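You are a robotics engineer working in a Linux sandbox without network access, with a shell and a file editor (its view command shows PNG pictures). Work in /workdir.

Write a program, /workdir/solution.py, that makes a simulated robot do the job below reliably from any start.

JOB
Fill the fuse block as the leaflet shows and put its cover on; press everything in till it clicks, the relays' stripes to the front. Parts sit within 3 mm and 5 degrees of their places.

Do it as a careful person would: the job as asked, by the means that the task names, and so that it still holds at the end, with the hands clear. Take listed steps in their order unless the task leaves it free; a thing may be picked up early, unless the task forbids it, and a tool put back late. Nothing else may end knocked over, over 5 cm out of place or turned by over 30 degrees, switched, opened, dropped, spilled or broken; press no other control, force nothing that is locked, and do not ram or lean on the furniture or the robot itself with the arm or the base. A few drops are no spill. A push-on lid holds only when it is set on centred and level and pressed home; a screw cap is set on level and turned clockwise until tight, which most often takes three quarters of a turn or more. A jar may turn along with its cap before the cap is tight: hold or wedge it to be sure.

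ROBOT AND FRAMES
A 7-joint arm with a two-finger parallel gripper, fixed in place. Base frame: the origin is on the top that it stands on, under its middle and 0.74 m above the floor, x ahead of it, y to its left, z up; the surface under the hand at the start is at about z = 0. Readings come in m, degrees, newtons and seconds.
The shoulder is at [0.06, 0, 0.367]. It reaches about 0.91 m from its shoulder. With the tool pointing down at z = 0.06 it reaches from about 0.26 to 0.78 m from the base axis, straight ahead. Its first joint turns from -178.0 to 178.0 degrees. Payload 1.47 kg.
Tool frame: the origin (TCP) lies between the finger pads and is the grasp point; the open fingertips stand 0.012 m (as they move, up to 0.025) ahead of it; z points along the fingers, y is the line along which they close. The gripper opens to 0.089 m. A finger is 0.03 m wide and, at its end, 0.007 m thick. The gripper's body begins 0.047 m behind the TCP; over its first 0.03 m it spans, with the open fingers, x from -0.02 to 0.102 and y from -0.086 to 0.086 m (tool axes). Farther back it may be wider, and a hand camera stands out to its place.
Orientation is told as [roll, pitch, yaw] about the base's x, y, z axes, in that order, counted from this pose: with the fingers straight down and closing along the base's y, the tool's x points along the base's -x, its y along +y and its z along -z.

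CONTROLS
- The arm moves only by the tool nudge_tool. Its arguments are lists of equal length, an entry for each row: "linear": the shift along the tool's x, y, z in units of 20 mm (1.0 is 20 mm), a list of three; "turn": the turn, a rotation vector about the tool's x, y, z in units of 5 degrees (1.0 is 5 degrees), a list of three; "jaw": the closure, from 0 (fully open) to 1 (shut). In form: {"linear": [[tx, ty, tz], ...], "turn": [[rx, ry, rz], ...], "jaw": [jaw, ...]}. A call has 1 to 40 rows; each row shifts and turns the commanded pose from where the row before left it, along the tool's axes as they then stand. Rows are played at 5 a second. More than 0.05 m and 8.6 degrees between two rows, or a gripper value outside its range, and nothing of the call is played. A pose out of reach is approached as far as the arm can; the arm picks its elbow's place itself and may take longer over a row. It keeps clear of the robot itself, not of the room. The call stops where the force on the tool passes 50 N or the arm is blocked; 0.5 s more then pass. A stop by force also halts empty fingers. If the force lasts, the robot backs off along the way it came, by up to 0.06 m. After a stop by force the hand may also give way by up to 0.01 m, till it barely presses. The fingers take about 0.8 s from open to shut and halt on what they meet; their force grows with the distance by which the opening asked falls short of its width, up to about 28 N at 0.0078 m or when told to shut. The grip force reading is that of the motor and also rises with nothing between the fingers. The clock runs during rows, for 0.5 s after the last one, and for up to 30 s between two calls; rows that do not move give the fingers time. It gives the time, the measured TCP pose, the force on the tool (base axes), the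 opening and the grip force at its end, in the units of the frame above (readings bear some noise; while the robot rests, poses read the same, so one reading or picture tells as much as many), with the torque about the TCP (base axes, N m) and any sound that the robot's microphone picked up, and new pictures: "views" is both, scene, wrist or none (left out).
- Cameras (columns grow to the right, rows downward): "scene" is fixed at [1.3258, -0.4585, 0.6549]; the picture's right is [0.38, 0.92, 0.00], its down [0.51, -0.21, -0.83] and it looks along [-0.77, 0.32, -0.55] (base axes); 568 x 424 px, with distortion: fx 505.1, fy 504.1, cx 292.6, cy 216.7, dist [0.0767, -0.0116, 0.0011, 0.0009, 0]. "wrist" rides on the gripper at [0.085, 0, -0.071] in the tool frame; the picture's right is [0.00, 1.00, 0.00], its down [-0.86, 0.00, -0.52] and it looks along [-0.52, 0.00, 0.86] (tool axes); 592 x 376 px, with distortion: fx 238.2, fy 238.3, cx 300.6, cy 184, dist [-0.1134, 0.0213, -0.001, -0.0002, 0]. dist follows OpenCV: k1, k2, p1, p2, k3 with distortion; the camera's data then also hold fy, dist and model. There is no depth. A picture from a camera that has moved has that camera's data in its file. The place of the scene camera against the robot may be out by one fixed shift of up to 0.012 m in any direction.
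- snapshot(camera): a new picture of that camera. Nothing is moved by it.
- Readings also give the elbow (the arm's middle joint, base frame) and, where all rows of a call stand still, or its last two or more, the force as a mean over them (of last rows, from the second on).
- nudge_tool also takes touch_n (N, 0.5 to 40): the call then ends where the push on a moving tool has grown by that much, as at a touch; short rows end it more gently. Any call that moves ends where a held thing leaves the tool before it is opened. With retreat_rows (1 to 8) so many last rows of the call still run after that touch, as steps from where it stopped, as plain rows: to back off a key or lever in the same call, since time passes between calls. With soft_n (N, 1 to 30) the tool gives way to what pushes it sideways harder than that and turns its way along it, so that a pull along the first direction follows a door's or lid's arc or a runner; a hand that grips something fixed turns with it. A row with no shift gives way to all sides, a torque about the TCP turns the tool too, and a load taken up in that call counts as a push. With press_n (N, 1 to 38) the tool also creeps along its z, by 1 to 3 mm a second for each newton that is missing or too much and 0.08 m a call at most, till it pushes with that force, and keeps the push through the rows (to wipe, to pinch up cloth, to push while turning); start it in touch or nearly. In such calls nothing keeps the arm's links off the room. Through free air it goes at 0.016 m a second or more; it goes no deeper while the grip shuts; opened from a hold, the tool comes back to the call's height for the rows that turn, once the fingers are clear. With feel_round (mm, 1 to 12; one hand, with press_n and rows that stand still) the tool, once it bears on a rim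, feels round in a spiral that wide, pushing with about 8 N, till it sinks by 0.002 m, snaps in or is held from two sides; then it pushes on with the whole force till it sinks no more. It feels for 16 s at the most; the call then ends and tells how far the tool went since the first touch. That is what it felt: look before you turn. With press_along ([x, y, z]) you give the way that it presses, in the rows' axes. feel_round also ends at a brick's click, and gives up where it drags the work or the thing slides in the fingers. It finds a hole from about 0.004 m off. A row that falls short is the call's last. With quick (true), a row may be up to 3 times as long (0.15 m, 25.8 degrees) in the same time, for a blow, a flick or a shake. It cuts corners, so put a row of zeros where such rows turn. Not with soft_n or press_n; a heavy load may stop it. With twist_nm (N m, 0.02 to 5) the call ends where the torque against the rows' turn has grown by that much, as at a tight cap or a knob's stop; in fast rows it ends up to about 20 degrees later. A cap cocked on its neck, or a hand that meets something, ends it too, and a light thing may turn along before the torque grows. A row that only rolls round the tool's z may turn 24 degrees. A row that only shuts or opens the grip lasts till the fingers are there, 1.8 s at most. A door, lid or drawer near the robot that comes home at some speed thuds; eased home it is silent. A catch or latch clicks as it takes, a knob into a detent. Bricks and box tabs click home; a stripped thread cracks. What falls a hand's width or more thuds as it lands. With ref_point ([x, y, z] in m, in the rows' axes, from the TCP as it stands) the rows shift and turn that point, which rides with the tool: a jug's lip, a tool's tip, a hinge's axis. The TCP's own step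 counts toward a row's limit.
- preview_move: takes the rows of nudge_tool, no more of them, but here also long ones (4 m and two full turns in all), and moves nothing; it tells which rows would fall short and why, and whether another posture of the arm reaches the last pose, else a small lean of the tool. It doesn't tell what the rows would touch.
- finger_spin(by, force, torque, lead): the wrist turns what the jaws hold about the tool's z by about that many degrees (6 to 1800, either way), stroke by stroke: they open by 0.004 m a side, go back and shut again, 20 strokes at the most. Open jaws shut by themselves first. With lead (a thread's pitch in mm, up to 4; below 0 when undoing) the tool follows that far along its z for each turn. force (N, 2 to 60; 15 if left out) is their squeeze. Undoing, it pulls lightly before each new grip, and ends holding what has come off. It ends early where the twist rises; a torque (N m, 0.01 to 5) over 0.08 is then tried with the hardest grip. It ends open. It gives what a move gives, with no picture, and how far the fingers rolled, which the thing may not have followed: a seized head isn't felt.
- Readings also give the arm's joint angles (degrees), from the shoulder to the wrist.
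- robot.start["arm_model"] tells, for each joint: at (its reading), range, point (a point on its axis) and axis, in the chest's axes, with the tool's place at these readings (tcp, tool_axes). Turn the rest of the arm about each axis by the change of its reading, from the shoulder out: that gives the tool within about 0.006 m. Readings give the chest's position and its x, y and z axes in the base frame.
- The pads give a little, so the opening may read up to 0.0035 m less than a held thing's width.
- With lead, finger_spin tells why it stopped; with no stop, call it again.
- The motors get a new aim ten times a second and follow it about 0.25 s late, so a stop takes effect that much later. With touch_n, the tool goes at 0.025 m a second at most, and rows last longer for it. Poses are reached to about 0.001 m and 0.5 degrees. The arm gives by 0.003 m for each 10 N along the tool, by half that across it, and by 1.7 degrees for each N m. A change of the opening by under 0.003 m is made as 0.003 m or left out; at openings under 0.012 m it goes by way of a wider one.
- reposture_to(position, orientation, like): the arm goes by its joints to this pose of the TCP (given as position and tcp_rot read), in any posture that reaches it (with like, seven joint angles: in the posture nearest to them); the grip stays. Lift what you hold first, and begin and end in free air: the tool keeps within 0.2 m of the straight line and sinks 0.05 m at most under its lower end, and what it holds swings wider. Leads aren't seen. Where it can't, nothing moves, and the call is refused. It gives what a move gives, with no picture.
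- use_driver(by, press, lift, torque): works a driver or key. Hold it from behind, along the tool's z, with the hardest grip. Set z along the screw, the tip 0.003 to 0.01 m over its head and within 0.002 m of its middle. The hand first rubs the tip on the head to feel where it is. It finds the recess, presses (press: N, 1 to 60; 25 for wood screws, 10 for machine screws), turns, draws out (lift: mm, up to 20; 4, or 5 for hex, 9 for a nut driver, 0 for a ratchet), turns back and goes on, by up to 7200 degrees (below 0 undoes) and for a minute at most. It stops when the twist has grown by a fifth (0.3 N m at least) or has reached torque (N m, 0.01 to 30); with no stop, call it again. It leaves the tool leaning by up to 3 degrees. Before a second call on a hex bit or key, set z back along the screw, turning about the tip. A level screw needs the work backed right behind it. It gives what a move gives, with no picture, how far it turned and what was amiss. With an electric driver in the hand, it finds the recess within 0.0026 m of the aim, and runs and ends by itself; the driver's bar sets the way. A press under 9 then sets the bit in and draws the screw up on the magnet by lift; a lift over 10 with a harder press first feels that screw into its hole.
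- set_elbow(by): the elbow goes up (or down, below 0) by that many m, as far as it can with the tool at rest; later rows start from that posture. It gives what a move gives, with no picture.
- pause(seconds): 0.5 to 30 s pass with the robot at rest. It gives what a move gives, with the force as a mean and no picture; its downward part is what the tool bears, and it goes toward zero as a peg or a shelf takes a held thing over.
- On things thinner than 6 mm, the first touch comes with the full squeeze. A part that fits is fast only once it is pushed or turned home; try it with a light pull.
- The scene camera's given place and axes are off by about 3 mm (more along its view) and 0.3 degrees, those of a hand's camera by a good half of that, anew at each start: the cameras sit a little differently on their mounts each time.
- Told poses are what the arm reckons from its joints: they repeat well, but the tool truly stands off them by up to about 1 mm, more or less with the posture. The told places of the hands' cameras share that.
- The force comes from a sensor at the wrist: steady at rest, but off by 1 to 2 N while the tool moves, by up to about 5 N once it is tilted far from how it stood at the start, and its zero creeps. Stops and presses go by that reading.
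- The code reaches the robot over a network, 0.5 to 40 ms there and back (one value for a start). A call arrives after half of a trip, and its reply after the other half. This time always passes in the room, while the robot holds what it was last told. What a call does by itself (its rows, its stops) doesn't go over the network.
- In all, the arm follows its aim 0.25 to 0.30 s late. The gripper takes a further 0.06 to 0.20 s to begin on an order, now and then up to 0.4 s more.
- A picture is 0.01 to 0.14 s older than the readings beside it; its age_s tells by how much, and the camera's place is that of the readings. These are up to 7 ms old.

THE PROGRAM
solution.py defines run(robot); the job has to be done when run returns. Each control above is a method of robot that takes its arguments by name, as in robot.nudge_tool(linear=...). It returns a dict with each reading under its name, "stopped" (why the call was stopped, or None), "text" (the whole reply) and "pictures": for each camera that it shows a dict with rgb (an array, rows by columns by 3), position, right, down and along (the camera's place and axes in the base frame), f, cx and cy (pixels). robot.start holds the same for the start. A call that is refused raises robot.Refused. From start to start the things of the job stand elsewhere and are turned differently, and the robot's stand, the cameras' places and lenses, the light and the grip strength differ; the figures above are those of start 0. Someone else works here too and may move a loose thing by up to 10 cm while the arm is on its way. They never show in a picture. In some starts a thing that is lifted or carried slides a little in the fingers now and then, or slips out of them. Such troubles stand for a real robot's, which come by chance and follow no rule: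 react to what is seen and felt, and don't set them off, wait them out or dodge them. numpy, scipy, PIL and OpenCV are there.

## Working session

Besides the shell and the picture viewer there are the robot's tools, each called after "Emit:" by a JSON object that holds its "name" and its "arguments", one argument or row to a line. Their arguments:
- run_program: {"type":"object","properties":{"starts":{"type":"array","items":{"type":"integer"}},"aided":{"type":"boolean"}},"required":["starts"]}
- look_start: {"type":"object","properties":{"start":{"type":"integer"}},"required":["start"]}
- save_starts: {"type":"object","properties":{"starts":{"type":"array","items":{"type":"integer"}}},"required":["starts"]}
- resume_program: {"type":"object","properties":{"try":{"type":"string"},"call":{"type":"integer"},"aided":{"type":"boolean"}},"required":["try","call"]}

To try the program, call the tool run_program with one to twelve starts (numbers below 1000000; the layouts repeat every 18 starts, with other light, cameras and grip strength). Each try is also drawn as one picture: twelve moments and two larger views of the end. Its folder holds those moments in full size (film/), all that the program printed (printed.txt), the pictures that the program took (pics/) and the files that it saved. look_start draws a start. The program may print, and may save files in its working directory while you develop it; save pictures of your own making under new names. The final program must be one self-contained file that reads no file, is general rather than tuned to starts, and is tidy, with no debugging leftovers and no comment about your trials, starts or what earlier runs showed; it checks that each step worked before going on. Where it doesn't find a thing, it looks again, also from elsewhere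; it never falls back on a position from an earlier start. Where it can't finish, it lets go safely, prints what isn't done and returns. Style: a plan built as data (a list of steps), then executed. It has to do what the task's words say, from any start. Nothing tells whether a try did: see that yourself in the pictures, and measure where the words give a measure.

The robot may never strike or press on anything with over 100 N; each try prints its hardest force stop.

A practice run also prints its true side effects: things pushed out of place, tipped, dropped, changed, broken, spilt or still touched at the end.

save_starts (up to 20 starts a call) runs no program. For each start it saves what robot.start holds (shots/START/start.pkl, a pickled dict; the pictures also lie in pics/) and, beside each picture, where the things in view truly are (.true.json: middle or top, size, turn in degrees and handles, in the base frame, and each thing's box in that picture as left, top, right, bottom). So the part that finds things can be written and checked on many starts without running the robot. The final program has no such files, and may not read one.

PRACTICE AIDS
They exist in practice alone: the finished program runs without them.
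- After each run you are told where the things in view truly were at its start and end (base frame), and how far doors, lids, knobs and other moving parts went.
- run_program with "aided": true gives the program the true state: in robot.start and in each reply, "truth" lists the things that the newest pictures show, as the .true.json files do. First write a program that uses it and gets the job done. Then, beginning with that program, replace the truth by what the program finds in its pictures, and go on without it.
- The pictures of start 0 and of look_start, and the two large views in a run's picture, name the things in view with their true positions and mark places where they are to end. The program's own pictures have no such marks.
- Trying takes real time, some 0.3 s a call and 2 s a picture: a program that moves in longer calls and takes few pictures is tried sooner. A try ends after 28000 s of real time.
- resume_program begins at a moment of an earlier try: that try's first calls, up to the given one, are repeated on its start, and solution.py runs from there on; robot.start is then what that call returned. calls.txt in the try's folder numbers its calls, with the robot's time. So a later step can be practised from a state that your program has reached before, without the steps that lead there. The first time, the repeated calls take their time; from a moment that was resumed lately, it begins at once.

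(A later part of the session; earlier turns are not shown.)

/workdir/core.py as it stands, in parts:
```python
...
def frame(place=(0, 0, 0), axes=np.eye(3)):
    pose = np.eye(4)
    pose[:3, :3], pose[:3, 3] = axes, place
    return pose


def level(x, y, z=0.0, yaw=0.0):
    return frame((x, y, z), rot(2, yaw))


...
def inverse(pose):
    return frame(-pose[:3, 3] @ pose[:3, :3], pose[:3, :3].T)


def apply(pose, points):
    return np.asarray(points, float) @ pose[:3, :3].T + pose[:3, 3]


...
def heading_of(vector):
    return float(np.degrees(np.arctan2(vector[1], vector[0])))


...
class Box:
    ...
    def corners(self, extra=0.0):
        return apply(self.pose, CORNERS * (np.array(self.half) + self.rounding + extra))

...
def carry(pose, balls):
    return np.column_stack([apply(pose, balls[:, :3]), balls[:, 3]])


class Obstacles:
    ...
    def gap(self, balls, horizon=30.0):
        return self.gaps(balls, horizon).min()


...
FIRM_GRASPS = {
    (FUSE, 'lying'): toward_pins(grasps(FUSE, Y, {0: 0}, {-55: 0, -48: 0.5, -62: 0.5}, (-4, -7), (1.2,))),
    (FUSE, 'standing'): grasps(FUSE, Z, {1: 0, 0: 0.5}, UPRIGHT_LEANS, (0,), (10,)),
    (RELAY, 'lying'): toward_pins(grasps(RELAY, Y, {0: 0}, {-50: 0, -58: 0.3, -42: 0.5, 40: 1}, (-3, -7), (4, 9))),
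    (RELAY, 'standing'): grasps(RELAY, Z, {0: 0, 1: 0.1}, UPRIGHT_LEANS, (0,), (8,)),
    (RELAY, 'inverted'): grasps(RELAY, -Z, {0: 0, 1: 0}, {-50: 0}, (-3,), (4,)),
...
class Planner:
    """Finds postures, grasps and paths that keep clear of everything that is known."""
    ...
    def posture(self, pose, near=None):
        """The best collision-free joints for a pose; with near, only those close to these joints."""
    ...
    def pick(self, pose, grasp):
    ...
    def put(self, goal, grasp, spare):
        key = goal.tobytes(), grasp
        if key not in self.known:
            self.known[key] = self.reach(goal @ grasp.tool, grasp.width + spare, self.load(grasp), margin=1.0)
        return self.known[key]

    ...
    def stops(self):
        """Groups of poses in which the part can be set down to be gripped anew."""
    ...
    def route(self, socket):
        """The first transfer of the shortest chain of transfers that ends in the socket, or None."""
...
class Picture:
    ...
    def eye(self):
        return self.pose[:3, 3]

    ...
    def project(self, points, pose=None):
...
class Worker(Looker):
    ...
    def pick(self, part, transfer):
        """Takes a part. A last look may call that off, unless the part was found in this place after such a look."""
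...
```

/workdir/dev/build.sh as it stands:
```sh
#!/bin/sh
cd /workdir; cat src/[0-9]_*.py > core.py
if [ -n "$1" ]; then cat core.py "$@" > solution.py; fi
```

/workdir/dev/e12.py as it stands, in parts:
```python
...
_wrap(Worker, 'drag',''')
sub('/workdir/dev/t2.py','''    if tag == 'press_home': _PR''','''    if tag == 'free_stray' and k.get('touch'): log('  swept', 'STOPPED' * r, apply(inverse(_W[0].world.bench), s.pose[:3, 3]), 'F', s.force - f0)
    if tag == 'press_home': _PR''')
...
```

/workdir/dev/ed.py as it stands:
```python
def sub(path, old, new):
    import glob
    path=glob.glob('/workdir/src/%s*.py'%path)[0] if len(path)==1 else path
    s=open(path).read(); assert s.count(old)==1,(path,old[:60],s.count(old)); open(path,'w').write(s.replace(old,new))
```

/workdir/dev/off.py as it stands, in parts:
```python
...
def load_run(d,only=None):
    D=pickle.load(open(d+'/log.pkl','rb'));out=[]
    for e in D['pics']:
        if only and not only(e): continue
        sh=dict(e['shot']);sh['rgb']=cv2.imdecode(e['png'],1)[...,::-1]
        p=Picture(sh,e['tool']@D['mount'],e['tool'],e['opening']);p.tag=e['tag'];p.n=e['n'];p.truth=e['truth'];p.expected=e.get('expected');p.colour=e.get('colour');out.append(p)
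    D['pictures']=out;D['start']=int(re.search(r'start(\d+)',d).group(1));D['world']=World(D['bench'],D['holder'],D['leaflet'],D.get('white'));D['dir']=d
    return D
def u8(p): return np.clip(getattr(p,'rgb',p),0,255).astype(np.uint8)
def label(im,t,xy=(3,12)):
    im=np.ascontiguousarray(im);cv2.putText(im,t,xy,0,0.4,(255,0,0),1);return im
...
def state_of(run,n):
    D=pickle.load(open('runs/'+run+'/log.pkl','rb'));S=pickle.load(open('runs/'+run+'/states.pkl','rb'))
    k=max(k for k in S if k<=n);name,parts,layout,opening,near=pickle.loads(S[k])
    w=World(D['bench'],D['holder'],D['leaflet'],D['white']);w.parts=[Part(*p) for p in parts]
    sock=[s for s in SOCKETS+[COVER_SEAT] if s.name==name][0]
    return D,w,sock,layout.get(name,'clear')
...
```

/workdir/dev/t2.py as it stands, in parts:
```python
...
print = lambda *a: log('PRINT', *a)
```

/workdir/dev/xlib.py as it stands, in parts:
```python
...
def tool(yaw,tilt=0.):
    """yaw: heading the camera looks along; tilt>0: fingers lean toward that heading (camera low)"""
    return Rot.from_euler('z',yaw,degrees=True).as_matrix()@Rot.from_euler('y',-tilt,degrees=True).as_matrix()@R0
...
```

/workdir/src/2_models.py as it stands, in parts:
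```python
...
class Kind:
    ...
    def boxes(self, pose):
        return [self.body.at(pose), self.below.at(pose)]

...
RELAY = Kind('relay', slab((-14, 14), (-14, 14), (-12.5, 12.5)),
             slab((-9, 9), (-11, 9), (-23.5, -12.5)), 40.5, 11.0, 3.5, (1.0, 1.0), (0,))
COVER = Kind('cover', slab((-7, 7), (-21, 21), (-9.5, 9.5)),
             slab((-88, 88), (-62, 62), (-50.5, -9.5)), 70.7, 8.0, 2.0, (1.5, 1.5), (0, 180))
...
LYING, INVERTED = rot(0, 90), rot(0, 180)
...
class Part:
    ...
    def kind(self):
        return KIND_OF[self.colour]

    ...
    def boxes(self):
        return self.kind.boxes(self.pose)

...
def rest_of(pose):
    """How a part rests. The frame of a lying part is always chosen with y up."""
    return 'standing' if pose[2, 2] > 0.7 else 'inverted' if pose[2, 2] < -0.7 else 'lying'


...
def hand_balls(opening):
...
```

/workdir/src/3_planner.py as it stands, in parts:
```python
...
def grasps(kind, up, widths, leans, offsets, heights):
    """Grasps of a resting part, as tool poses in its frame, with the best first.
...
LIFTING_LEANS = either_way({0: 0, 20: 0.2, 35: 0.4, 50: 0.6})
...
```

```bash
cd /workdir && cat src/6_parts.py
```

```text
# ---------------------------------------------------------------- seeing the parts

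def box_edges(box, weight=1.0):
    """Rows of (start, end, two adjoining faces, weight). A face is its normal times its width beside the edge."""
    half, rows = np.array(box.half), []
    for axis, a, b in itertools.product(range(3), (-1, 1), (-1, 1)):
        along, u, v = np.eye(3)[[axis, (axis + 1) % 3, (axis + 2) % 3]]
        middle = box.pose[:3, 3] + (a * u + b * v) * half
        rows.append(np.r_[middle - along * half, middle + along * half, 2 * a * u * (half @ v), 2 * b * v * (half @ u),
                          weight * np.sqrt(2 * half[axis])])
    return rows


def blade_edges(x, y, across, width, top, length):
    side, down, face = np.array(across) * width / 2, -Z * length, np.cross(across, Z) * width
    root = np.array([x, y, top])
    ends = [(root - side, root - side + down), (root + side, root + side + down), (root - side + down, root + side + down)]
    return [np.r_[a, b, face, -face, 0.7 * np.sqrt(np.linalg.norm(b - a))] for a, b in ends]


BODY_EDGES = {FUSE: np.array(box_edges(FUSE.body)), RELAY: np.array(box_edges(RELAY.body)),
              COVER: np.array(box_edges(COVER.body, 1.5) + box_edges(COVER.below))}
PIN_EDGES = {
    FUSE: np.vstack([blade_edges(x, 0, X, 8, -10.8, 12.7) for x in (-8.25, 8.25)]),
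    RELAY: np.vstack([blade_edges(x, y, across, 6.3, -12.5, 11)
                      for x, y, across in ((-8.55, 0, Y), (8.55, 0, Y), (0, 8.55, X), (0, -7.6, Y))]),
    COVER: np.zeros((0, 13))}
EDGE_SAMPLES = np.linspace(0.12, 0.88, 6)[:, None]


def edge_support(picture, kind, poses, pins=True, sigma=0.8):
    """For each pose: the weighted sum of the contrast along the part's visible edges, and the sum of the weights."""
    edges = np.vstack([BODY_EDGES[kind], PIN_EDGES[kind]]) if pins else BODY_EDGES[kind]
    points = edges[:, None, :3] + EDGE_SAMPLES * (edges[:, None, 3:6] - edges[:, None, :3])
    axes, places = poses[:, :3, :3], poses[:, :3, 3]
    sight = np.einsum('mji,mj->mi', axes, picture.eye - places)[:, None] - points.mean(1)
    facing = np.maximum((sight * edges[:, 6:9]).sum(2), (sight * edges[:, 9:12]).sum(2))
    weights = np.clip(facing * picture.focal[0] / (sight ** 2).sum(2) / 4, 0, 1) * edges[:, 12]
    pixels = picture.project((points.reshape(-1, 3) @ axes.transpose(0, 2, 1) + places[:, None]).reshape(-1, *points.shape))
    course = pixels[:, :, -1:] - pixels[:, :, :1]
    course /= np.linalg.norm(course, axis=3, keepdims=True) + 1e-6
    by_column, by_row = (lookup(gradient, pixels) for gradient in picture.gradients(sigma))
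    across = by_column * course[..., 1:] - by_row * course[..., :1]
    valid = np.isfinite(across[..., 0])
    if pins and kind is not COVER:
        first = len(BODY_EDGES[kind])
        bounds = (np.array([-1, 1])[:, None, None, None, None] * (kind.half + 0.5) - points[first:]) / (sight[:, first:, None] + 1e-9)
        valid[:, first:] &= np.maximum(bounds.min(0).max(3), 0) > bounds.max(0).min(3)
    halves = np.where(valid[..., None], across, 0).reshape(*weights.shape, 2, 3, 3).sum(3)
    counts = valid.reshape(*weights.shape, 2, 3).sum(3)
    contrast = np.linalg.norm(halves, axis=3) / np.maximum(counts, 1) * (sigma + 0.7) / 1.5
    weights = weights[..., None] * counts / 6
    return (weights * contrast / (contrast + 0.07)).sum((1, 2)), weights.sum((1, 2))


def colour_share(picture, colour, poses):
    """For each pose: the share of points just within the body's edges that show its colour."""
    kind = KIND_OF[colour]
    edges = BODY_EDGES[kind][:12]
    points = (edges[:, None, :3] + EDGE_SAMPLES * (edges[:, None, 3:6] - edges[:, None, :3])).reshape(-1, 3)
    points *= 1 - 1.0 / kind.half
    shares = lookup(picture.shares[colour], picture.project(points @ poses[:, :3, :3].transpose(0, 2, 1) + poses[:, None, :3, 3]))
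    return np.nan_to_num(shares, nan=0.7).mean(1)


def evidence(pictures, colour, poses, **options):
    """Grows with each edge that is seen; falls with each that is missing, and where the colour is."""
    total = 0.0
    for picture in pictures:
        support, weight = edge_support(picture, KIND_OF[colour], poses, **options)
        total += support - 0.3 * weight
        if colour in picture.shares:
            total += (15 if colour == 'grey' else 35) * (colour_share(picture, colour, poses) - 1)
    return total


def clarity(picture, kind, pose):
    """The mean contrast (0 to 1) along the body's edges."""
    support, weight = edge_support(picture, kind, pose[None], pins=False)
    return float(support[0] / max(weight[0], 8))


def varied(pose, changes, axes=np.eye(3)):
    """Copies of a pose, shifted and turned about its origin; changes are given along the axes."""
    poses = np.tile(pose, (len(changes), 1, 1))
    poses[:, :3, 3] += changes[:, :3] @ axes.T
    poses[:, :3, :3] = Rotation.from_rotvec(np.radians(changes[:, 3:]) @ axes.T).as_matrix() @ pose[:3, :3]
    return poses


def climb(merit, pose, doubt, axes=np.eye(3), rounds=6, count=70):
    """Improves a pose within the doubt (three shifts, three turns) by sampling: (merit, pose)."""
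    random, doubt = np.random.default_rng(0), np.array(doubt, float)
    mean, spread = np.zeros(6), np.diag(doubt ** 2)
    for _ in range(rounds):
        changes = np.vstack([mean, random.multivariate_normal(mean, spread, count)]) * (doubt > 0)
        costs = 0.1 * ((changes / (doubt + 1e-9)) ** 2).sum(1) - merit(varied(pose, changes, axes))
        best = changes[np.argsort(costs)[:count // 7]]
        mean, spread = best.mean(0), 0.75 * np.cov(best.T) + 0.25 * spread
    pose = varied(pose, mean[None], axes)
    return float(merit(pose)[0]), pose[0]


def refine(pictures, colour, pose, doubt, pins=True, **options):
    return climb(lambda poses: evidence(pictures, colour, poses, pins=pins), pose, doubt, **options)


def top_match(picture, colour, pose):
    """How well (up to 1) the picture shows a relay's stripe and lettering where the pose puts them."""
    step, half = 0.5, np.array([12.5, 13])
    seen = picture.flatten(pose @ level(0, 0, RELAY.half[2]), half + 2.5, step)
    tone = np.median(seen, axis=(0, 1))
    if np.isnan(seen).any() or colour not in HUES and np.ptp(tone) > 0.33 * tone.max() + 6:
        return 0.0
    stripe = stencil([(0, -10.3, 22.4, 4.2)], half, step)
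    lettering = stencil([(0, 8.1, 15, 5.6), (0, -0.6, 16, 5.6)], half, step)
    template = 0.6 * stripe - lettering if colour == 'grey' else stripe + 0.5 * lettering
    return float(cv2.matchTemplate(seen[..., 1], blur(template, 1.5), cv2.TM_CCOEFF_NORMED).max())


def ground_z(world, place):
    """The height of whatever fixed thing lies under a place."""
    local = apply(inverse(world.bench), place)[:2]
    return max([0.0] + [2 * box.half[2] for box in FIXTURES
                        if box is not TABS and (np.abs(local - box.pose[:2, 3]) < box.half[:2]).all()])


def racked(world, pictures, colour, pixel):
    """The pose of a part that is seen at a pixel of the first picture, if it stands in one of the holders."""
    kind = KIND_OF[colour]
    origin, places = {RELAY: (world.bench, RELAY_RACK), FUSE: (world.holder, HOLDER_SLOTS), COVER: (None, [])}[kind]
    for x, y in places:
        pose = origin @ level(x, y, HOLDER_Z + kind.half[2])
        if np.linalg.norm(pictures[0].hit(pixel, pose[2, 3] + 3)[:2] - pose[:2, 3]) < 12:
            pose = max(directions(pictures, colour, pose), key=lambda fit: fit[0])[1]
            return pose if any(convincing(picture, colour, pose) for picture in pictures) else None
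    return None


def resting_guesses(world, picture, kind, pixel):
    """Ways in which a part that is seen at a pixel may rest; their yaw is still open."""
    guesses = []
    for axes in {FUSE: [LYING], RELAY: [LYING, np.eye(3), INVERTED], COVER: [np.eye(3)]}[kind]:
        height = kind.resting_z(axes)
        for ground in (0.0, kind.seat_z + 1 - height) if kind is COVER else (0.0, HOLDER_Z):
            place = picture.hit(pixel, ground + height + 0.3 * kind.half @ np.abs(axes[2])) * (1, 1, 0)
            if abs(ground_z(world, place) - ground) < (12 if kind is COVER else 5) or ground == 0:
                guesses.append(frame(place + Z * (ground + height), axes))
    return guesses


def fit_part(pictures, colour, guesses):
    """The best of the guesses in every direction: (its lead over any other way of resting, pose)."""
    fits, shifts = [], np.arange(-7.5, 8, 2.5)
    for guess in guesses:
        span = 90 if KIND_OF[colour] is RELAY and rest_of(guess) != 'lying' else 180
        for first in range(0, span, 45):
            poses = varied(guess, grid(shifts, shifts, (0,), (0,), (0,), np.arange(first, first + 45, 7.5)))
            rough = poses[evidence(pictures, colour, poses, pins=False, sigma=1.6).argmax()]
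            _, pose = refine(pictures, colour, rough, (1.5, 1.5, 0, 0, 0, 5), pins=False, rounds=4)
            fits += directions(pictures, colour, pose)
    fits.sort(key=lambda fit: -fit[0])
    others = [merit for merit, pose in fits if np.linalg.norm(turn_between(pose, fits[0][1])) > 40]
    return fits[0][0] - max(others, default=0.0), fits[0][1]


def directions(pictures, colour, pose):
    """(evidence, pose) for each way round in which a body with this outline may be meant."""
    kind = KIND_OF[colour]
    if rest_of(pose) == 'lying':
        rolls = range(0, 360, 90) if kind is RELAY else (0,)
        return [(evidence(pictures, colour, np.array([turned @ level(0, 0, 0, roll) for roll in rolls])).max(), turned)
                for turned in (pose, pose @ frame(axes=rot(1, 180)))]
    merit = evidence(pictures, colour, pose[None], pins=False)[0]
    if kind is not RELAY or rest_of(pose) == 'inverted':
        return [(merit, pose)]
    return [(merit + 20 * sum(max(top_match(picture, colour, turned) - 0.5, -0.1) for picture in pictures), turned)
            for turned in (pose @ level(0, 0, 0, turn) for turn in range(0, 360, 90))]


def colour_masks(picture, world):
    """For each colour of a part, the pixels that show it on the table; and the pixels that may show a loose part."""
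    rgb = blur(picture.rgb / world.white, 0.7)
    hue, saturation, value = np.moveaxis(cv2.cvtColor(rgb, cv2.COLOR_RGB2HSV), -1, 0)
    table = picture.covered([WORK_TOP.at(world.bench)])
    seated = [box for part in world.parts if part.seated for box in part.boxes()]
    table &= ~picture.hand & ~picture.covered(world.furniture(), 3)
    free = table & ~picture.covered(seated, 3)
    block = picture.covered([box.at(world.bench) for box in BLOCK + COLLARS + [TABS]], 2)
    wood = picture.covered([box.at(world.bench) for box in (FUSE_HOLDER, RELAY_HOLDER)], 2)
    bare = free & ~block & ~wood
    if bare.sum() < 500:
        return {}, free
    tone, tint = np.median(value[bare]), np.median(saturation[bare])
    vivid = saturation * (value + 10) / tone
    masks = {colour: (hue_distance(hue, colour) < 26) & (saturation > 0.17) & (vivid > 0.13) for colour in ('green', 'blue', 'purple')}
    masks['blue'] &= saturation > 0.35
    masks['red'] = (hue_distance(hue, 'red') < 12) & (saturation > 0.17) & (vivid > 0.15)
    warm = vivid > tint + 0.17
    masks['orange'], masks['yellow'] = warm & (hue > 10) & (hue < 36), warm & (hue >= 36) & (hue < 66)
    masks['black'] = (value < 0.3 * tone) & (saturation < 0.4) & ~block
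    blueness = blur(np.log((rgb[..., 2] + 10) / (rgb[..., :2].mean(2) + 10)), 1.2)
    bare &= (saturation < tint + 0.15) & (value > 0.5 * tone)
    around = blur(blueness * bare, 30) / (blur(bare, 30) + 1e-6)
    masks['grey'] = (blueness > around + 0.4 * tint) & (blueness < 0.2) & (saturation < 0.2) & (value > 0.35 * tone) & ~block
    picture.shares = {colour: np.where(picture.hand, np.float32('nan'), blur(masks[colour], 0.8)) for colour in (*HUES, 'grey')}
    for colour in ('orange', 'yellow'):
        masks[colour] &= ~wood | (saturation > 0.8) & (value > 0.8 * tone)
    return {colour: mask & table for colour, mask in masks.items()}, free


def blobs(picture, masks, free):
    """(colour, middle pixel) of each patch that is seen whole and has about the size of a part."""
    found, rim = [], cv2.dilate(np.uint8(np.pad(~free, 1, constant_values=True)), np.ones((3, 3)))[1:-1, 1:-1] > 0
    for colour, mask in masks.items():
        mask = cv2.morphologyEx(np.uint8(mask & free), cv2.MORPH_CLOSE, np.ones((5, 5) if colour == 'black' else (3, 3)))
        mask = cv2.morphologyEx(mask, cv2.MORPH_OPEN, np.ones((5, 5) if colour == 'grey' else (3, 3)))
        count, labels, stats, middles = cv2.connectedComponentsWithStats(mask)
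        cut = np.bincount(labels[rim], minlength=count)
        for area, pixel, border in zip(stats[1:, cv2.CC_STAT_AREA], middles[1:], cut[1:]):
            corner, right, down = picture.hit(pixel + np.array([(0, 0), (1, 0), (0, 1)]), 20)
            sight = corner - picture.eye
            size = area * abs(np.cross(right - corner, down - corner) @ sight) / np.linalg.norm(sight)
            if (np.linalg.norm(sight) < min(520, -2 * sight[2]) and border < 0.7 * np.sqrt(area)
                    and 200 < size < (1100 if KIND_OF[colour] is FUSE else 1900)):
                found.append((colour, pixel))
    return found


def convincing(picture, colour, pose):
    """Whether a picture shows a part of that colour at that pose."""
    kind = KIND_OF[colour]
    if colour in ('grey', 'black') and rest_of(pose) == 'standing':
        return top_match(picture, colour, pose) > 0.5
    share = colour_share(picture, colour, pose[None])[0] if colour in picture.shares else None
    if share is None:
        return clarity(picture, kind, pose) > (0.55 if kind is COVER else 0.62)
    return clarity(picture, kind, pose) > 0.5 and share > (0.5 if colour == 'grey' else 0.4)


def recognise(world, picture, colour, pixel):
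    """The part that a patch of colour belongs to, or None. The cover is known by its black handle."""
    pose = racked(world, [picture], colour, pixel)
    if pose is not None:
        return Part(colour, pose, np.linalg.norm(picture.eye - pose[:3, 3]))
    for name in ('clear', colour) if colour == 'black' else (colour,):
        pose = fit_part([picture], name, resting_guesses(world, picture, KIND_OF[name], pixel))[1]
        part = Part(name, pose, np.linalg.norm(picture.eye - pose[:3, 3]))
        if convincing(picture, name, pose) and Obstacles(world.fixtures()).gap(part.shell()) > -7:
            return part
    return None


def in_plain_view(world, picture, free, part):
    pixels = np.round(picture.project(part.kind.body.at(part.pose).corners(6))).astype(int)
    sight = picture.eye - part.place
    if (pixels < 0).any() or (pixels >= free.shape[::-1]).any() or np.linalg.norm(sight) > min(450, 1.5 * sight[2]):
        return False
    line = balls_of(np.linspace(part.place + Z * 5, picture.eye, 60))
    return free[pixels[:, 1], pixels[:, 0]].all() and Obstacles(world.boxes(without=part)).gap(line) > 0


def is_phantom(world, part, coloured):
    """Whether a part would be inside the cover, or is only the shaded side of one of the coloured parts."""
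    if part.kind is COVER:
        return False
    covers = [other.boxes()[1] for other in world.parts if other.kind is COVER]
    if covers and Obstacles(covers).gap(balls_of([part.place])) <= 0:
        return True
    return part.colour not in HUES and any(Obstacles(part.boxes()).gap(other.shell()) < -4 for other in coloured)


def observe(world, picture):
    """Brings the list of loose parts up to date with a picture."""
    masks, free = colour_masks(picture, world)
    unseen, coloured = [part for part in world.parts if not part.seated], []
    for colour, pixel in blobs(picture, masks, free):
        seen = recognise(world, picture, colour, pixel)
        if seen is None:
            continue
        coloured += [seen] if colour in HUES else []
        known = next((part for part in world.parts if part.colour == seen.colour and apart(part.pose, seen.pose) < 20), None)
        if known is None:
            world.parts.append(seen)
        elif known in unseen:
            unseen.remove(known)
            known.sightings += 1
            if seen.range < known.range or apart(known.pose, seen.pose) > 8 and seen.range < 300:
                known.pose, known.range, known.leaning = seen.pose, seen.range, False
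    for part in unseen:
        if masks and in_plain_view(world, picture, free, part):
            pose = refine([picture], part.colour, part.pose, (1, 1, 0, 0, 0, 2), rounds=3)[1]
            if part.sightings < 2 or clarity(picture, part.kind, pose) < 0.58:
                world.parts.remove(part)
    world.parts[:] = [part for part in world.parts if part.seated or not is_phantom(world, part, coloured)]


def stray_patch(world, picture, colour):
    """Points on a part of a colour that lies on the block, or rests in a way that was not recognised; or None."""
    masks, free = colour_masks(picture, world)
    block = picture.covered([box.at(world.bench) for box in BLOCK[1:]], -1) & free
    if not masks or colour not in HUES and block.sum() < 500:
        return None
    if colour in HUES:
        alike = [part for part in world.parts if part.colour in HUES and hue_distance(HUES[part.colour], colour) < 35]
        mask = masks[colour] & ~picture.covered([box for part in alike for box in part.boxes()], 2.5)
    else:
        light = blur(brightness(picture.rgb), 0.7)
        contrast = np.log((light + 5) / (np.median(light[block]) + 5))
        mask = block & (contrast > 0.7 if colour == 'grey' else contrast < -0.45)
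    size = 3 if colour in HUES else 9
    count, labels = cv2.connectedComponents(cv2.morphologyEx(np.uint8(mask), cv2.MORPH_OPEN, np.ones((size, size))))
    best, most = None, 70.0
    for label in range(1, count):
        pixels = np.argwhere(labels == label)[:, ::-1]
        on_block = ground_z(world, picture.hit(pixels.mean(0), STRAY_Z)) >= DECK_Z
        points = picture.hit(pixels, STRAY_Z if on_block else 10)
        sight = picture.eye - points.mean(0)
        area = len(points) * sight[2] ** 2 / picture.focal.prod()
        if area > most and sight[2] > 0.75 * np.linalg.norm(sight) and (on_block or np.ptp(points, axis=0).max() < 45):
            best, most = points[::1 + len(points) // 60], area
    return best


def measure(world, pictures, part):
    """Fits a part to close pictures, and tells whether the way it rests is beyond doubt."""
    pixel = pictures[0].project(part.place)
    pose = racked(world, pictures, part.colour, pixel)
    if pose is not None:
        part.pose, part.leaning = pose, False
        return True
    lead, pose = fit_part(pictures, part.colour, resting_guesses(world, pictures[0], part.kind, pixel))
    merit, part.pose = refine(pictures, part.colour, pose, (0.7, 0.7, 0, 0, 0, 1.5), pins=part.kind is FUSE)
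    crowded = Obstacles(world.boxes(without=part)).gap(part.shell()) < 3
    part.leaning, part.range = bool(part.place[2] > 20 and rest_of(part.pose) == 'lying'), 0.0
    if crowded and len(pictures) > 1 and part.kind is not COVER:
        tilted, pose = max((refine(pictures, part.colour, moved(part.pose, Z * rise), (1.5, 1.5, 2, 10, 10, 4), rounds=9, count=140)
                            for rise in (0, 3, 7)), key=lambda fit: fit[0])
        if tilted > merit + 2 and (pose[2, 3] > part.place[2] + 1.5 or np.linalg.norm(turn_between(part.pose, pose)) > 8):
            part.pose, part.leaning = pose, True
    return lead > 2.5 and not crowded


def still_there(picture, colour, pose):
    """A lenient check for a part that stands between the fingers and is partly hidden by them."""
    edges = clarity(picture, KIND_OF[colour], pose)
    if colour in picture.shares and colour != 'grey':
        return edges > 0.6 or colour_share(picture, colour, pose[None])[0] > 0.35
    return edges > 0.4
```

```bash
cd /workdir && sed -i "s/'STOPPED' \* r,/'STOPPED' * bool(r),/" dev/hook.py dev/t2.py; grep -n "STOPPED" dev/*.py; for s in 4 7 15; do echo == $s; grep -n -A12 "DROP" runs/019_start$s/out.txt | tail -n 14 | grep -v '^\S*-  ' | cut -c1-220; done; echo; sed -n 1,200p runs/019_start9/out.txt | grep -n -m40 -v calib | cut -c1-220
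```

```text
dev/e12.py:116:sub('/workdir/dev/t2.py','''    if tag == 'press_home': _PR''','''    if tag == 'free_stray' and k.get('touch'): log('  swept', 'STOPPED' * r, apply(inverse(_W[0].world.bench), s.pose[:3, 3]), 'F', s.force - f0)
dev/e12.py:119:        elif w[1]=='swept': out.append('S!' if 'STOPPED' in l else 'S')
dev/sum.py:15:        elif w[1]=='swept': out.append('S!' if 'STOPPED' in l else 'S')
dev/t2.py:42:    if tag == 'free_stray' and k.get('touch'): log('  swept', 'STOPPED' * bool(r), apply(inverse(_W[0].world.bench), s.pose[:3, 3]), 'F', s.force - f0)
== 4
--
122:#484 DROP yellow fuse [-18.3  42.9  90.8]
123-#484 PRINT Trying again: test drop.
124-#490 find_stray yellow [-31.2  19.7  45.1] [-21.3  49.2  45.1]
125-#490 stroke [-25.8 -20.3  51.6] z[ 0.  0. -1.] y[-1. -0.  0.] way [ 0.  90.8  0. ]
126-#495 Traceback (most recent call last):
== 7
--
86:#315 DROP blue fuse [13.7 15.3 81.9]
87-#315 PRINT Trying again: test drop.
88-#321 find_stray blue [ -7.4 -35.9  44.9] [16.8 -5.2 44.9]
89-#321 stroke [-47.4 -34.4  41.4] z[-0.  -0.5 -0.9] y[-1.  0.  0.] way [143.4   0.    0. ]
90-#326 Traceback (most recent call last):
== 15
8:#36 DROP grey relay [ 70.8  -3.9 111.6]
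9-#36 PRINT Trying again: test drop.
10-#42 find_stray grey [57.9 -9.4 45.1] [81.6 23.5 45.1]
11-#42 stroke [17.9  5.1 34.1] z[ 0.  0. -1.] y[-1.  0.  0.] way [78.1  0.   0. ]
12-#47 Traceback (most recent call last):

2:#14 read_leaflet (array([ 34.6, 195.8,   0. ]), 'grpublgrblyeorreyeorgr', 21.9)
4:#22 survey green7 green4 blue7 purple5 red6 orange3 orange4 yellow5 black4 clear1 grey2
5:#24 inspect True grey lying [ 106.7 -139.7   14. ] err [ 0.8 -1.6  0. ]
6:#29   there True clar 0.77 share 0.26
7:#31 pick w28/27.9 lean 40 final False goal standing d [ 0. -1.  0.]
8:#34 DROP grey relay [-63.3 -10.6 119.8]
9:#34 PRINT Trying again: test drop.
10:#38 find_stray None
11:#40 find_stray None
12:#44 inspect True grey lying [-134.3   -2.1   11.9] LEAN err [ 6.4  3.  -7.1]
13:#48   there True clar 0.65 share 0.42
14:#50 pick w28/27.9 lean 24 final False goal lying d [ 0.  -0.2  1. ]
15:#55   down True z 10.9 F [0.3 0.3 0.6]
16:#62 inspect True grey inverted [   0.4 -260.8   12.5] err [ 0.5 -1.   0. ]
17:#68 drag [  15.  -261.1   12.5]
18:#73 inspect True grey inverted [  15.4 -260.9   12.5] err [ 0.5 -1.2  0. ]
19:#79 drag [  31.2 -261.7   12.5]
20:#84 inspect True grey inverted [  30.9 -261.8   12.5] err [ 0.  -1.1  0. ]
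21:#88 PRINT Trying again: the hand met something on its way down.
22:#92 find_stray None
23:#94 find_stray None
24:#98 inspect True grey inverted [  30.9 -261.6   12.5] err [-0.  -0.9  0. ]
25:#103 drag [  30.9 -261.6   12.5]
26:#107 inspect False grey inverted [  30.9 -261.6   12.5] err [ -0.  -54.9   0. ]
27:#111 inspect True grey inverted [  31.1 -208.    12.5] err [ 0.4 -1.3  0. ]
28:#117 drag [  46.1 -208.3   12.5]
29:#122 inspect True grey inverted [  45.5 -208.    12.5] err [-0.2 -1.4  0. ]
30:#126 PRINT Trying again: the hand met something on its way down.
31:#130 find_stray None
32:#132 find_stray None
33:#136 inspect True grey inverted [  46.1 -208.4   12.5] err [ 0.4 -0.8  0. ]
34:#142 drag [  61.3 -208.9   12.5]
35:#147 inspect False grey inverted [  61.6 -209.3   12.5] err [-0.1 -0.7  0. ]
36:#153 inspect True grey inverted [  61.6 -209.1   12.5] err [-0.1 -0.5  0. ]
37:#159 drag [  76.8 -209.4   12.5]
38:#164 inspect False grey inverted [  76.7 -209.2   12.5] err [-0.1 -0.7  0. ]
39:#170 inspect True grey inverted [  76.5 -209.    12.5] err [-0.2 -0.5  0. ]
40:#174 PRINT Trying again: the hand met something on its way down.
41:#178 find_stray None
42:#180 find_stray None
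```

```bash
cd /workdir && cat dev/off.py dev/q4.py | head -120; sed -n 42,110p runs/019_start9/out.txt | cut -c1-150 | grep -v "find_stray None"
```

```text
# offline worlds from the truth
import sys,pickle,json,time
sys.path.insert(0,'dev');sys.path.insert(0,'.')
import vis
from core import *
np.set_printoptions(precision=1,suppress=True,linewidth=170)
def world_of(i,flip=0):
    c,y=vis.benchpose(i);w=World(level(c[0]*1e3,c[1]*1e3,0,np.degrees(y)))
    w.leaflet=w.bench@level(30,195);w.holder=w.bench@level(-210,30)
    cols=iter('red orange yellow green blue orange yellow green'.split());rc=iter(['grey','purple','black'])
    for t in vis.truth(i):
        p=np.array(t['centre'])*1e3
        if 'leaflet' in t['name']: w.leaflet=level(p[0],p[1],0,t['yaw'])@level(0,-100)
        elif 'cover' in t['name']: w.parts.append(Part('clear',level(p[0],p[1],50.5,t['yaw'])))
        elif 'relay' in t['name']:
            if t['tilt']==0: w.parts.append(Part(next(rc),level(p[0],p[1],30.5,t['yaw'])))
            else: w.parts.append(Part(next(rc),frame((p[0],p[1],14),rot(2,t['yaw']+90+flip)@LYING)@frame((0,0,5.5))))
        elif 'fuse' in t['name']:
            lean=np.degrees(np.arcsin((t['foot_top_z'][1]*1e3-9)/30))
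            R=rot(2,t['yaw']+flip)@LYING
            w.parts.append(Part(next(cols),frame((p[0],p[1],max(4.45,p[2])),R)@frame((0,0,6.35))))
    return w
import glob,re
def load_run(d,only=None):
    D=pickle.load(open(d+'/log.pkl','rb'));out=[]
    for e in D['pics']:
        if only and not only(e): continue
        sh=dict(e['shot']);sh['rgb']=cv2.imdecode(e['png'],1)[...,::-1]
        p=Picture(sh,e['tool']@D['mount'],e['tool'],e['opening']);p.tag=e['tag'];p.n=e['n'];p.truth=e['truth'];p.expected=e.get('expected');p.colour=e.get('colour');out.append(p)
    D['pictures']=out;D['start']=int(re.search(r'start(\d+)',d).group(1));D['world']=World(D['bench'],D['holder'],D['leaflet'],D.get('white'));D['dir']=d
    return D
def u8(p): return np.clip(getattr(p,'rgb',p),0,255).astype(np.uint8)
def label(im,t,xy=(3,12)):
    im=np.ascontiguousarray(im);cv2.putText(im,t,xy,0,0.4,(255,0,0),1);return im
DATA=sorted(glob.glob('runs/01[12]_*'),key=lambda d:int(d.split('start')[1]))
def all_truth(D):
    th={}
    for p in D['pictures']:
        for t in p.truth or []: th[(t['name'],tuple(t['centre']))]=t
    return list(th.values())
def full_world(D):
    w=D['world'];t=[t for t in all_truth(D) if 'leaflet' in t['name']][0]
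    w.leaflet=level(t['centre'][0]*1e3,t['centre'][1]*1e3,0,t['yaw'])@level(0,-100)
    v=np.vstack([p.sample(apply(w.leaflet@SHEET_PLANE,grid(range(-200,201,10),(10,14),(0,)))) for p in D['pictures']]);v=v[np.isfinite(v).all(1)]
    m=np.median(v,0);w.white=m/m.mean();D['paper']=m
    return w
def draw(im,p,boxes,col,sc=1):
    for b in boxes:
        c=b.corners()
        for i in range(8):
            for j in range(i):
                if (CORNERS[i]!=CORNERS[j]).sum()==1:
                    uv=(p.project(np.linspace(c[i],c[j],6))+.5)*sc-.5
                    cv2.polylines(im,[np.round(uv*16).astype(np.int32)],False,col,1,cv2.LINE_AA,4)
    return im
def state_of(run,n):
    D=pickle.load(open('runs/'+run+'/log.pkl','rb'));S=pickle.load(open('runs/'+run+'/states.pkl','rb'))
    k=max(k for k in S if k<=n);name,parts,layout,opening,near=pickle.loads(S[k])
    w=World(D['bench'],D['holder'],D['leaflet'],D['white']);w.parts=[Part(*p) for p in parts]
    sock=[s for s in SOCKETS+[COVER_SEAT] if s.name==name][0]
    return D,w,sock,layout.get(name,'clear')
def pose_at(D,n):
    r=D['log'][n-1][2];return frame(np.array(r['position'])*1e3,Rotation.from_euler('xyz',r['tcp_rot'],degrees=True).as_matrix()@FINGERS_DOWN)
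from off import *
D=load_run('runs/018_start33',lambda e:e['n'] in (151,153))
_,w,sock,col=state_of('018_start33',156)
_,w2,_,_=state_of('018_start33',541)
for p in D['pictures']:
    for c in ('green','grey','black','purple','blue','orange','yellow','red'):
        observe(w,p);pts=stray_patch(w,p,c)
        if pts is None: continue
        B=inverse(w.bench);print(p.n,c,apply(B,pts).min(0),apply(B,pts).max(0))
        for ww in (w,w2):
          tried=[]
          for k in range(2):
            t=time.time();s=Planner(ww).stroke(pts,tried)
            if s is None: print('  none',time.time()-t);break
            r,way=s;tried.append(way);print('  ',apply(B@r.pose,(0,0,tip_z(0))),B[:3,:3]@r.pose[:3,2],B[:3,:3]@r.pose[:3,1],way@w.bench[:3,:3],'%.1fs'%(time.time()-t))
#184 inspect False grey inverted [  77.3 -209.5   12.5] err [ 0.6 -1.   0. ]
#190 inspect True grey inverted [  77.1 -209.4   12.5] err [ 0.4 -0.8  0. ]
#196 drag [  91.8 -209.9   12.5]
#201 inspect False grey inverted [  92.1 -209.8   12.5] err [ 0.3 -1.3  0. ]
#207 inspect True grey inverted [  91.7 -209.8   12.5] err [-0.  -1.3  0. ]
#211 PRINT Trying again: the hand met something on its way down.
#223 inspect True grey inverted [  92.6 -209.7   12.5] err [ 0.9 -1.2  0. ]
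#229 drag [ 107.7 -209.3   12.5]
#234 inspect True grey inverted [ 107.2 -210.    12.5] err [ 0.5 -0.6  0. ]
#238 PRINT Trying again: the hand met something on its way down.
#250 inspect True grey inverted [ 107.8 -210.1   12.5] err [ 0.1 -0.7  0. ]
#256 drag [ 122.6 -210.2   12.5]
#261 inspect True grey inverted [ 122.1 -210.3   12.5] err [ 0.4 -1.   0. ]
#267 drag [ 137.2 -210.5   12.5]
#272 inspect False grey inverted [ 137.5 -210.6   12.5] err [-0.2 -1.3  0. ]
#278 inspect True grey inverted [ 137.4 -210.5   12.5] err [-0.3 -1.2  0. ]
#284 drag [ 152.1 -211.2   12.5]
#289 inspect True grey inverted [ 153.5 -211.7   12.5] err [ 0.8 -1.4  0. ]
#295 drag [ 169.4 -212.2   12.5]
#300 inspect True grey inverted [ 168.3 -212.4   12.5] err [-0.4 -1.2  0. ]
#306 drag [ 183.6 -212.7   12.5]
#311 inspect True grey lying [ 183.1 -213.9   14. ] err [-4.3  1.2 -4. ]
#315   there True clar 0.56 share 0.59
#317 pick w28/27.9 lean 0 final False goal lying d [0.  0.9 1.6]
#321   down True z 14.5 F [0.5 0.  0.6]
#328 inspect True grey inverted [  -0.1 -259.4   12.5] err [-1.  -0.6  0. ]
#332 PRINT Trying again: the hand met something on its way down.
#342 inspect True grey inverted [   0.2 -259.4   12.5] err [ 0.3 -0.6  0. ]
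#348 drag [  14.8 -259.6   12.5]
#353 inspect True grey inverted [  14.6 -259.6   12.5] err [ 0.7 -0.9  0. ]
#359 drag [  29.7 -260.2   12.5]
#364 inspect True grey inverted [  29.8 -260.    12.5] err [-0.1 -0.3  0. ]
#370 drag [  44.8 -260.2   12.5]
#375 inspect True grey inverted [  44.5 -259.9   12.5] err [ 0.6 -0.2  0. ]
#381 drag [  59.7 -259.8   12.5]
#386 inspect True grey inverted [  59.3 -259.3   12.5] err [ 0.4 -0.7  0. ]
#390 PRINT Trying again: the hand met something on its way down.
#400 inspect True grey lying [  59.7 -259.9   14. ] err [-2.9  3.5 -4. ]
#405   there True clar 0.66 share 0.77
#407 pick w28/27.9 lean -50 final False goal standing d [ 0.  -0.7  0.1]
#412   down True z 16.1 F [-0.4 -0.1  0.4]
#417 inspect True grey lying [  -2.  -259.2   14. ] err [-0.1 -1.2  0. ]
#424   there True clar 0.73 share 0.87
#426 pick w28/27.9 lean -50 final False goal standing d [ 0.  -0.9  0.8]
#431   down True z 24.6 F [0.4 0.3 1.1]
#436 inspect True grey standing [  -2.6 -258.9   23.5] err [ 0.5 -1.   0. ]
#441   there True clar 0.62 share 0.57
#443 pick w28/27.9 lean -0 final True goal standing d [ 0.   0.1 -0.5]
#450 sink 4 [-0.1 -0.7  8.6]
#451 sink 14 5.4
#454 stands_in True
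#468   press 57.9/1 57.8/5 57.8/11 57.8/15 57.5/19 57.0/21 56.6/25 56.2/28 52.5/22* 52.8/1
#469 fit R1 DONE t=775
#472 inspect True purple standing [175.   92.   30.5] err [ 1.4 -0.8 -0. ]
#476   there True clar 0.68 share 0.79
#478 pick w28/27.9 lean -0 final True goal standing d [0.  0.2 1.1]
#481 DROP purple relay [  5.1  41.3 118. ]
#481 PRINT Trying again: test drop.
```

```bash
cd /workdir && cat > dev/q5.py <<'E'
from off import *
D,w,sock,col=state_of('019_start9',62)
part=[p for p in w.parts if p.colour=='grey' and not p.seated][0]
print(rest_of(part.pose),part.pose)
P=Planner(w,part)
for g in FIRM_GRASPS[(RELAY,'inverted')]:
    r=P.pick(part.pose,g);print(g.tool[:3,3],g.tool[:3,2],g.width,r and r.cost)
    pose=part.pose@g.tool;b=carry(pose,hand_balls(41));print('  low',(b[:,2]-b[:,3]).min(),P.things.gap(b),P.posture(pose))
    for grp in P.stops()[3:4]:
        n=0
        for goal in grp:
            for roll in (0,90,180,270):
                G=goal@level(0,0,0,roll);pose=G@g.tool;b=carry(pose,hand_balls(38))
                if (b[:,2]-b[:,3]).min()>-8: print('    ',roll,'low %.1f'%(b[:,2]-b[:,3]).min(),pose[:3,2],P.put(G,g,10) is not None)
            break
t=time.time();print(P.route(sock),time.time()-t)
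E
cd /workdir && dev/build.sh >/dev/null; python dev/q5.py
```

```text
inverted [[   0.5    0.9    0.   450.5]
 [   0.9   -0.5   -0.  -211. ]
 [   0.     0.    -1.    12.5]
 [   0.     0.     0.     1. ]]
[  0.   12.7 -19.2] [ 0.  -0.8  0.6] 28.0 1.5789594261631401
  low 4.635051251690616 30.0 [ -53.7   79.6   45.9   61.6  -36.8  105.6 -159. ]
     0 low -1.8 [ 0.  -0.6 -0.8] False
[  0.  -12.7 -19.2] [0.  0.8 0.6] 28.0 0.4042237452151498
  low 4.635051251690623 30.0 [-27.3  59.    0.4 147.8   2.4 -76.7   1. ]
     180 low -1.8 [-0.  -0.6 -0.8] False
[-12.7   0.  -19.2] [0.8 0.  0.6] 28.0 0.26171564407561565
  low 4.635051251690616 30.0 [ -59.9   45.6   11.3  115.    49.7   53.6 -153. ]
     270 low -1.8 [-0.  -0.6 -0.8] False
[ 12.7   0.  -19.2] [-0.8  0.   0.6] 28.0 0.23287308545555307
  low 4.635051251690616 30.0 [  1.5  46.4  -9.9 112.9 -47.6  55.9 153. ]
     90 low -1.8 [-0.  -0.6 -0.8] False
None 0.5776450634002686
```

```bash
cd /workdir/dev && cat > e20.py <<'E'
from ed import sub
sub('3',"grasps(RELAY, -Z, {0: 0, 1: 0}, {-50: 0}, (-3,), (4,)),","grasps(RELAY, -Z, {0: 0, 1: 0}, {-50: 0, -42: 0.5, -58: 0.5}, (-7,), (4,)),")
sub('3',"""    (RELAY, 'lying'): grasps(RELAY, Y, {0: 0, 2: 1.5}, LIFTING_LEANS, (0, 7, -7, 14, -14), (6, 14)),
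""","""    (RELAY, 'lying'): grasps(RELAY, Y, {0: 0, 2: 1.5}, LIFTING_LEANS, (0, 7, -7, 14, -14), (6, 14)),
    (RELAY, 'inverted'): grasps(RELAY, -Z, {0: 0, 1: 0}, LIFTING_LEANS, (0,), (8,)),
""")
sub('3',"RELAY: [np.eye(3), LYING], COVER","RELAY: [np.eye(3), LYING] + [INVERTED] * (rest_of(self.part.pose) == 'inverted'), COVER")
E
python e20.py; cd ..; dev/build.sh; python dev/q5.py | tail -12; grep -n "rolls" src/3_planner.py
```

```text
       [  -0.3,   -0.9,   -0.4, -202.7],
       [   0.8,    0. ,   -0.6,  105.1],
       [   0. ,    0. ,    0. ,    1. ]]), joints=array([-24.2,  40.9,  -2.5, 158.8,   2. , -69.6,   3. ]), opening=np.float64(41.0), cost=0.41531652052290396), put=Reach(pose=array([[   0.7,   -0.5,   -0.6,  466.8],
       [  -0.4,   -0.9,    0.3, -219.8],
       [  -0.6,   -0. ,   -0.8,   30.7],
       [   0. ,    0. ,    0. ,    1. ]]), hover=array([[   0.7,   -0.5,   -0.6,  466.8],
       [  -0.4,   -0.9,    0.3, -219.8],
       [  -0.6,   -0. ,   -0.8,  108.7],
       [   0. ,    0. ,    0. ,    1. ]]), joints=array([-29. ,  49.3,   0.2,  82.7,   0.6,  88. ,   1. ]), opening=np.float64(38.0), cost=8.428453505451764e-05), goal=array([[   0.5,    0. ,   -0.9,  450.1],
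       [   0.9,    0. ,    0.5, -210.2],
       [   0. ,   -1. ,    0. ,   14. ],
       [   0. ,    0. ,    0. ,    1. ]]), cost=0.8215927620467609, final=False) 0.4944329261779785
262:            rolls = (0, 90, 180, 270) if rest == 'inverted' else (0,)
267:                         for goal in group if search(goal, depth - 1) for roll in rolls]
288:            rolls = (0, 90, 180, 270) if self.part.kind is RELAY else self.part.kind.turns
290:                    for goal in group for roll in rolls]
```

```bash
cd /workdir/dev && cat > e21.py <<'E'
from ed import sub
sub('3',"point = part.place + Z * (part.kind.half @ np.abs(part.pose[2, :3].round()))","point = part.place + Z * max((box.corners() @ part.pose[2, :3].round()).max() for box in part.kind.boxes(frame()))")
E
python e21.py; cd ..; dev/build.sh; cat > dev/q6.py <<'E'
from off import *
for r,p in (('019_start10',(140,-13,0)),('019_start17',(53,201,0))):
    D=load_run('runs/'+r,lambda e:e['n']>(119 if '10' in r else 36));B=inverse(D['bench']);print(r,apply(B,p),'base in bench',B[:3,3],heading_of(D['bench'][:,0]))
    ims=[]
    for q in D['pictures'][:22]:
        uv=q.project(np.array(p)+Z*14)
        if 0<uv[0]<592 and 0<uv[1]<376 and apply(inverse(q.pose),p)[2]>0:
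            print(' ',q.n,uv,np.linalg.norm(q.eye-p));im=u8(q).copy();cv2.circle(im,tuple(int(x) for x in uv),25,(255,0,0),1);ims.append(label(im,r+' %d'%q.n))
    ims=(ims+[np.zeros((376,592,3),np.uint8)]*3)[:3];cv2.imwrite('v/%s.png'%r,np.hstack(ims)[...,::-1])
cv2.imwrite('v/a.png',np.vstack([cv2.imread('v/019_start10.png'),cv2.imread('v/019_start17.png')]))
E
python dev/q6.py; grep DROP runs/019_start1[07]/out.txt
```

```text
019_start10 [ 260.3 -141.9   -0.1] base in bench [ 349.9 -250.2   -0.1] -134.93069592392288
  123 [128.3 202.8] 330.2683983247858
  126 [295.5 156.2] 210.47279828215537
  128 [151.9 311.5] 412.75333421163486
  130 [148.1 195. ] 361.7987911843238
  132 [167.2 134.3] 325.2278842461603
  134 [115.5 182.6] 388.08674197788025
  138 [ 38.8 224. ] 491.89121441686626
  140 [202.  120.1] 324.57180862982915
  146 [ 21.5 142.8] 486.19358025459957
  150 [186.7 174.6] 361.01930144219943
  153 [ 27.3 182.6] 488.7324357189555
  156 [ 68.3 154.8] 433.33640993348234
  159 [15.4 76.6] 492.6650452521851
  163 [115.9  83.9] 388.25215371645874
  165 [167.9 133.9] 325.2005387790183
  168 [128.1 201.7] 329.714978775024
  171 [294.5 157.5] 210.8198877666425
019_start17 [  49.5 -197.2   -0.1] base in bench [ 250.4 -250.6   -0.1] -89.9067726719363
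  40 [420.  266.2] 320.8548621934415
  42 [412.7 267.3] 352.9768493369905
  44 [406.1 251.8] 354.40303895723775
  46 [ 65.5 178.5] 466.4124082110634
  48 [162.9  62.7] 359.35979372416983
  50 [ 60.7 241.7] 472.6756197891799
  52 [156.6 185.1] 353.9936036934257
  54 [ 47.  239.6] 489.60896146077164
  56 [ 64.2 360. ] 589.7789961389911
  58 [ 57. 192.] 453.5016955290701
  71 [178.7  78.6] 345.25894253072863
  77 [195.2  35.3] 354.2919254037356
  81 [225.2   3.2] 358.2024362729913
runs/019_start10/out.txt:#34 DROP grey relay [ 75.3  -4.  107.5]
runs/019_start10/out.txt:#119 DROP purple relay [ 75.8 -52.8 112.1]
runs/019_start17/out.txt:#36 DROP grey relay [ -2.9 -17.  123.1]
```

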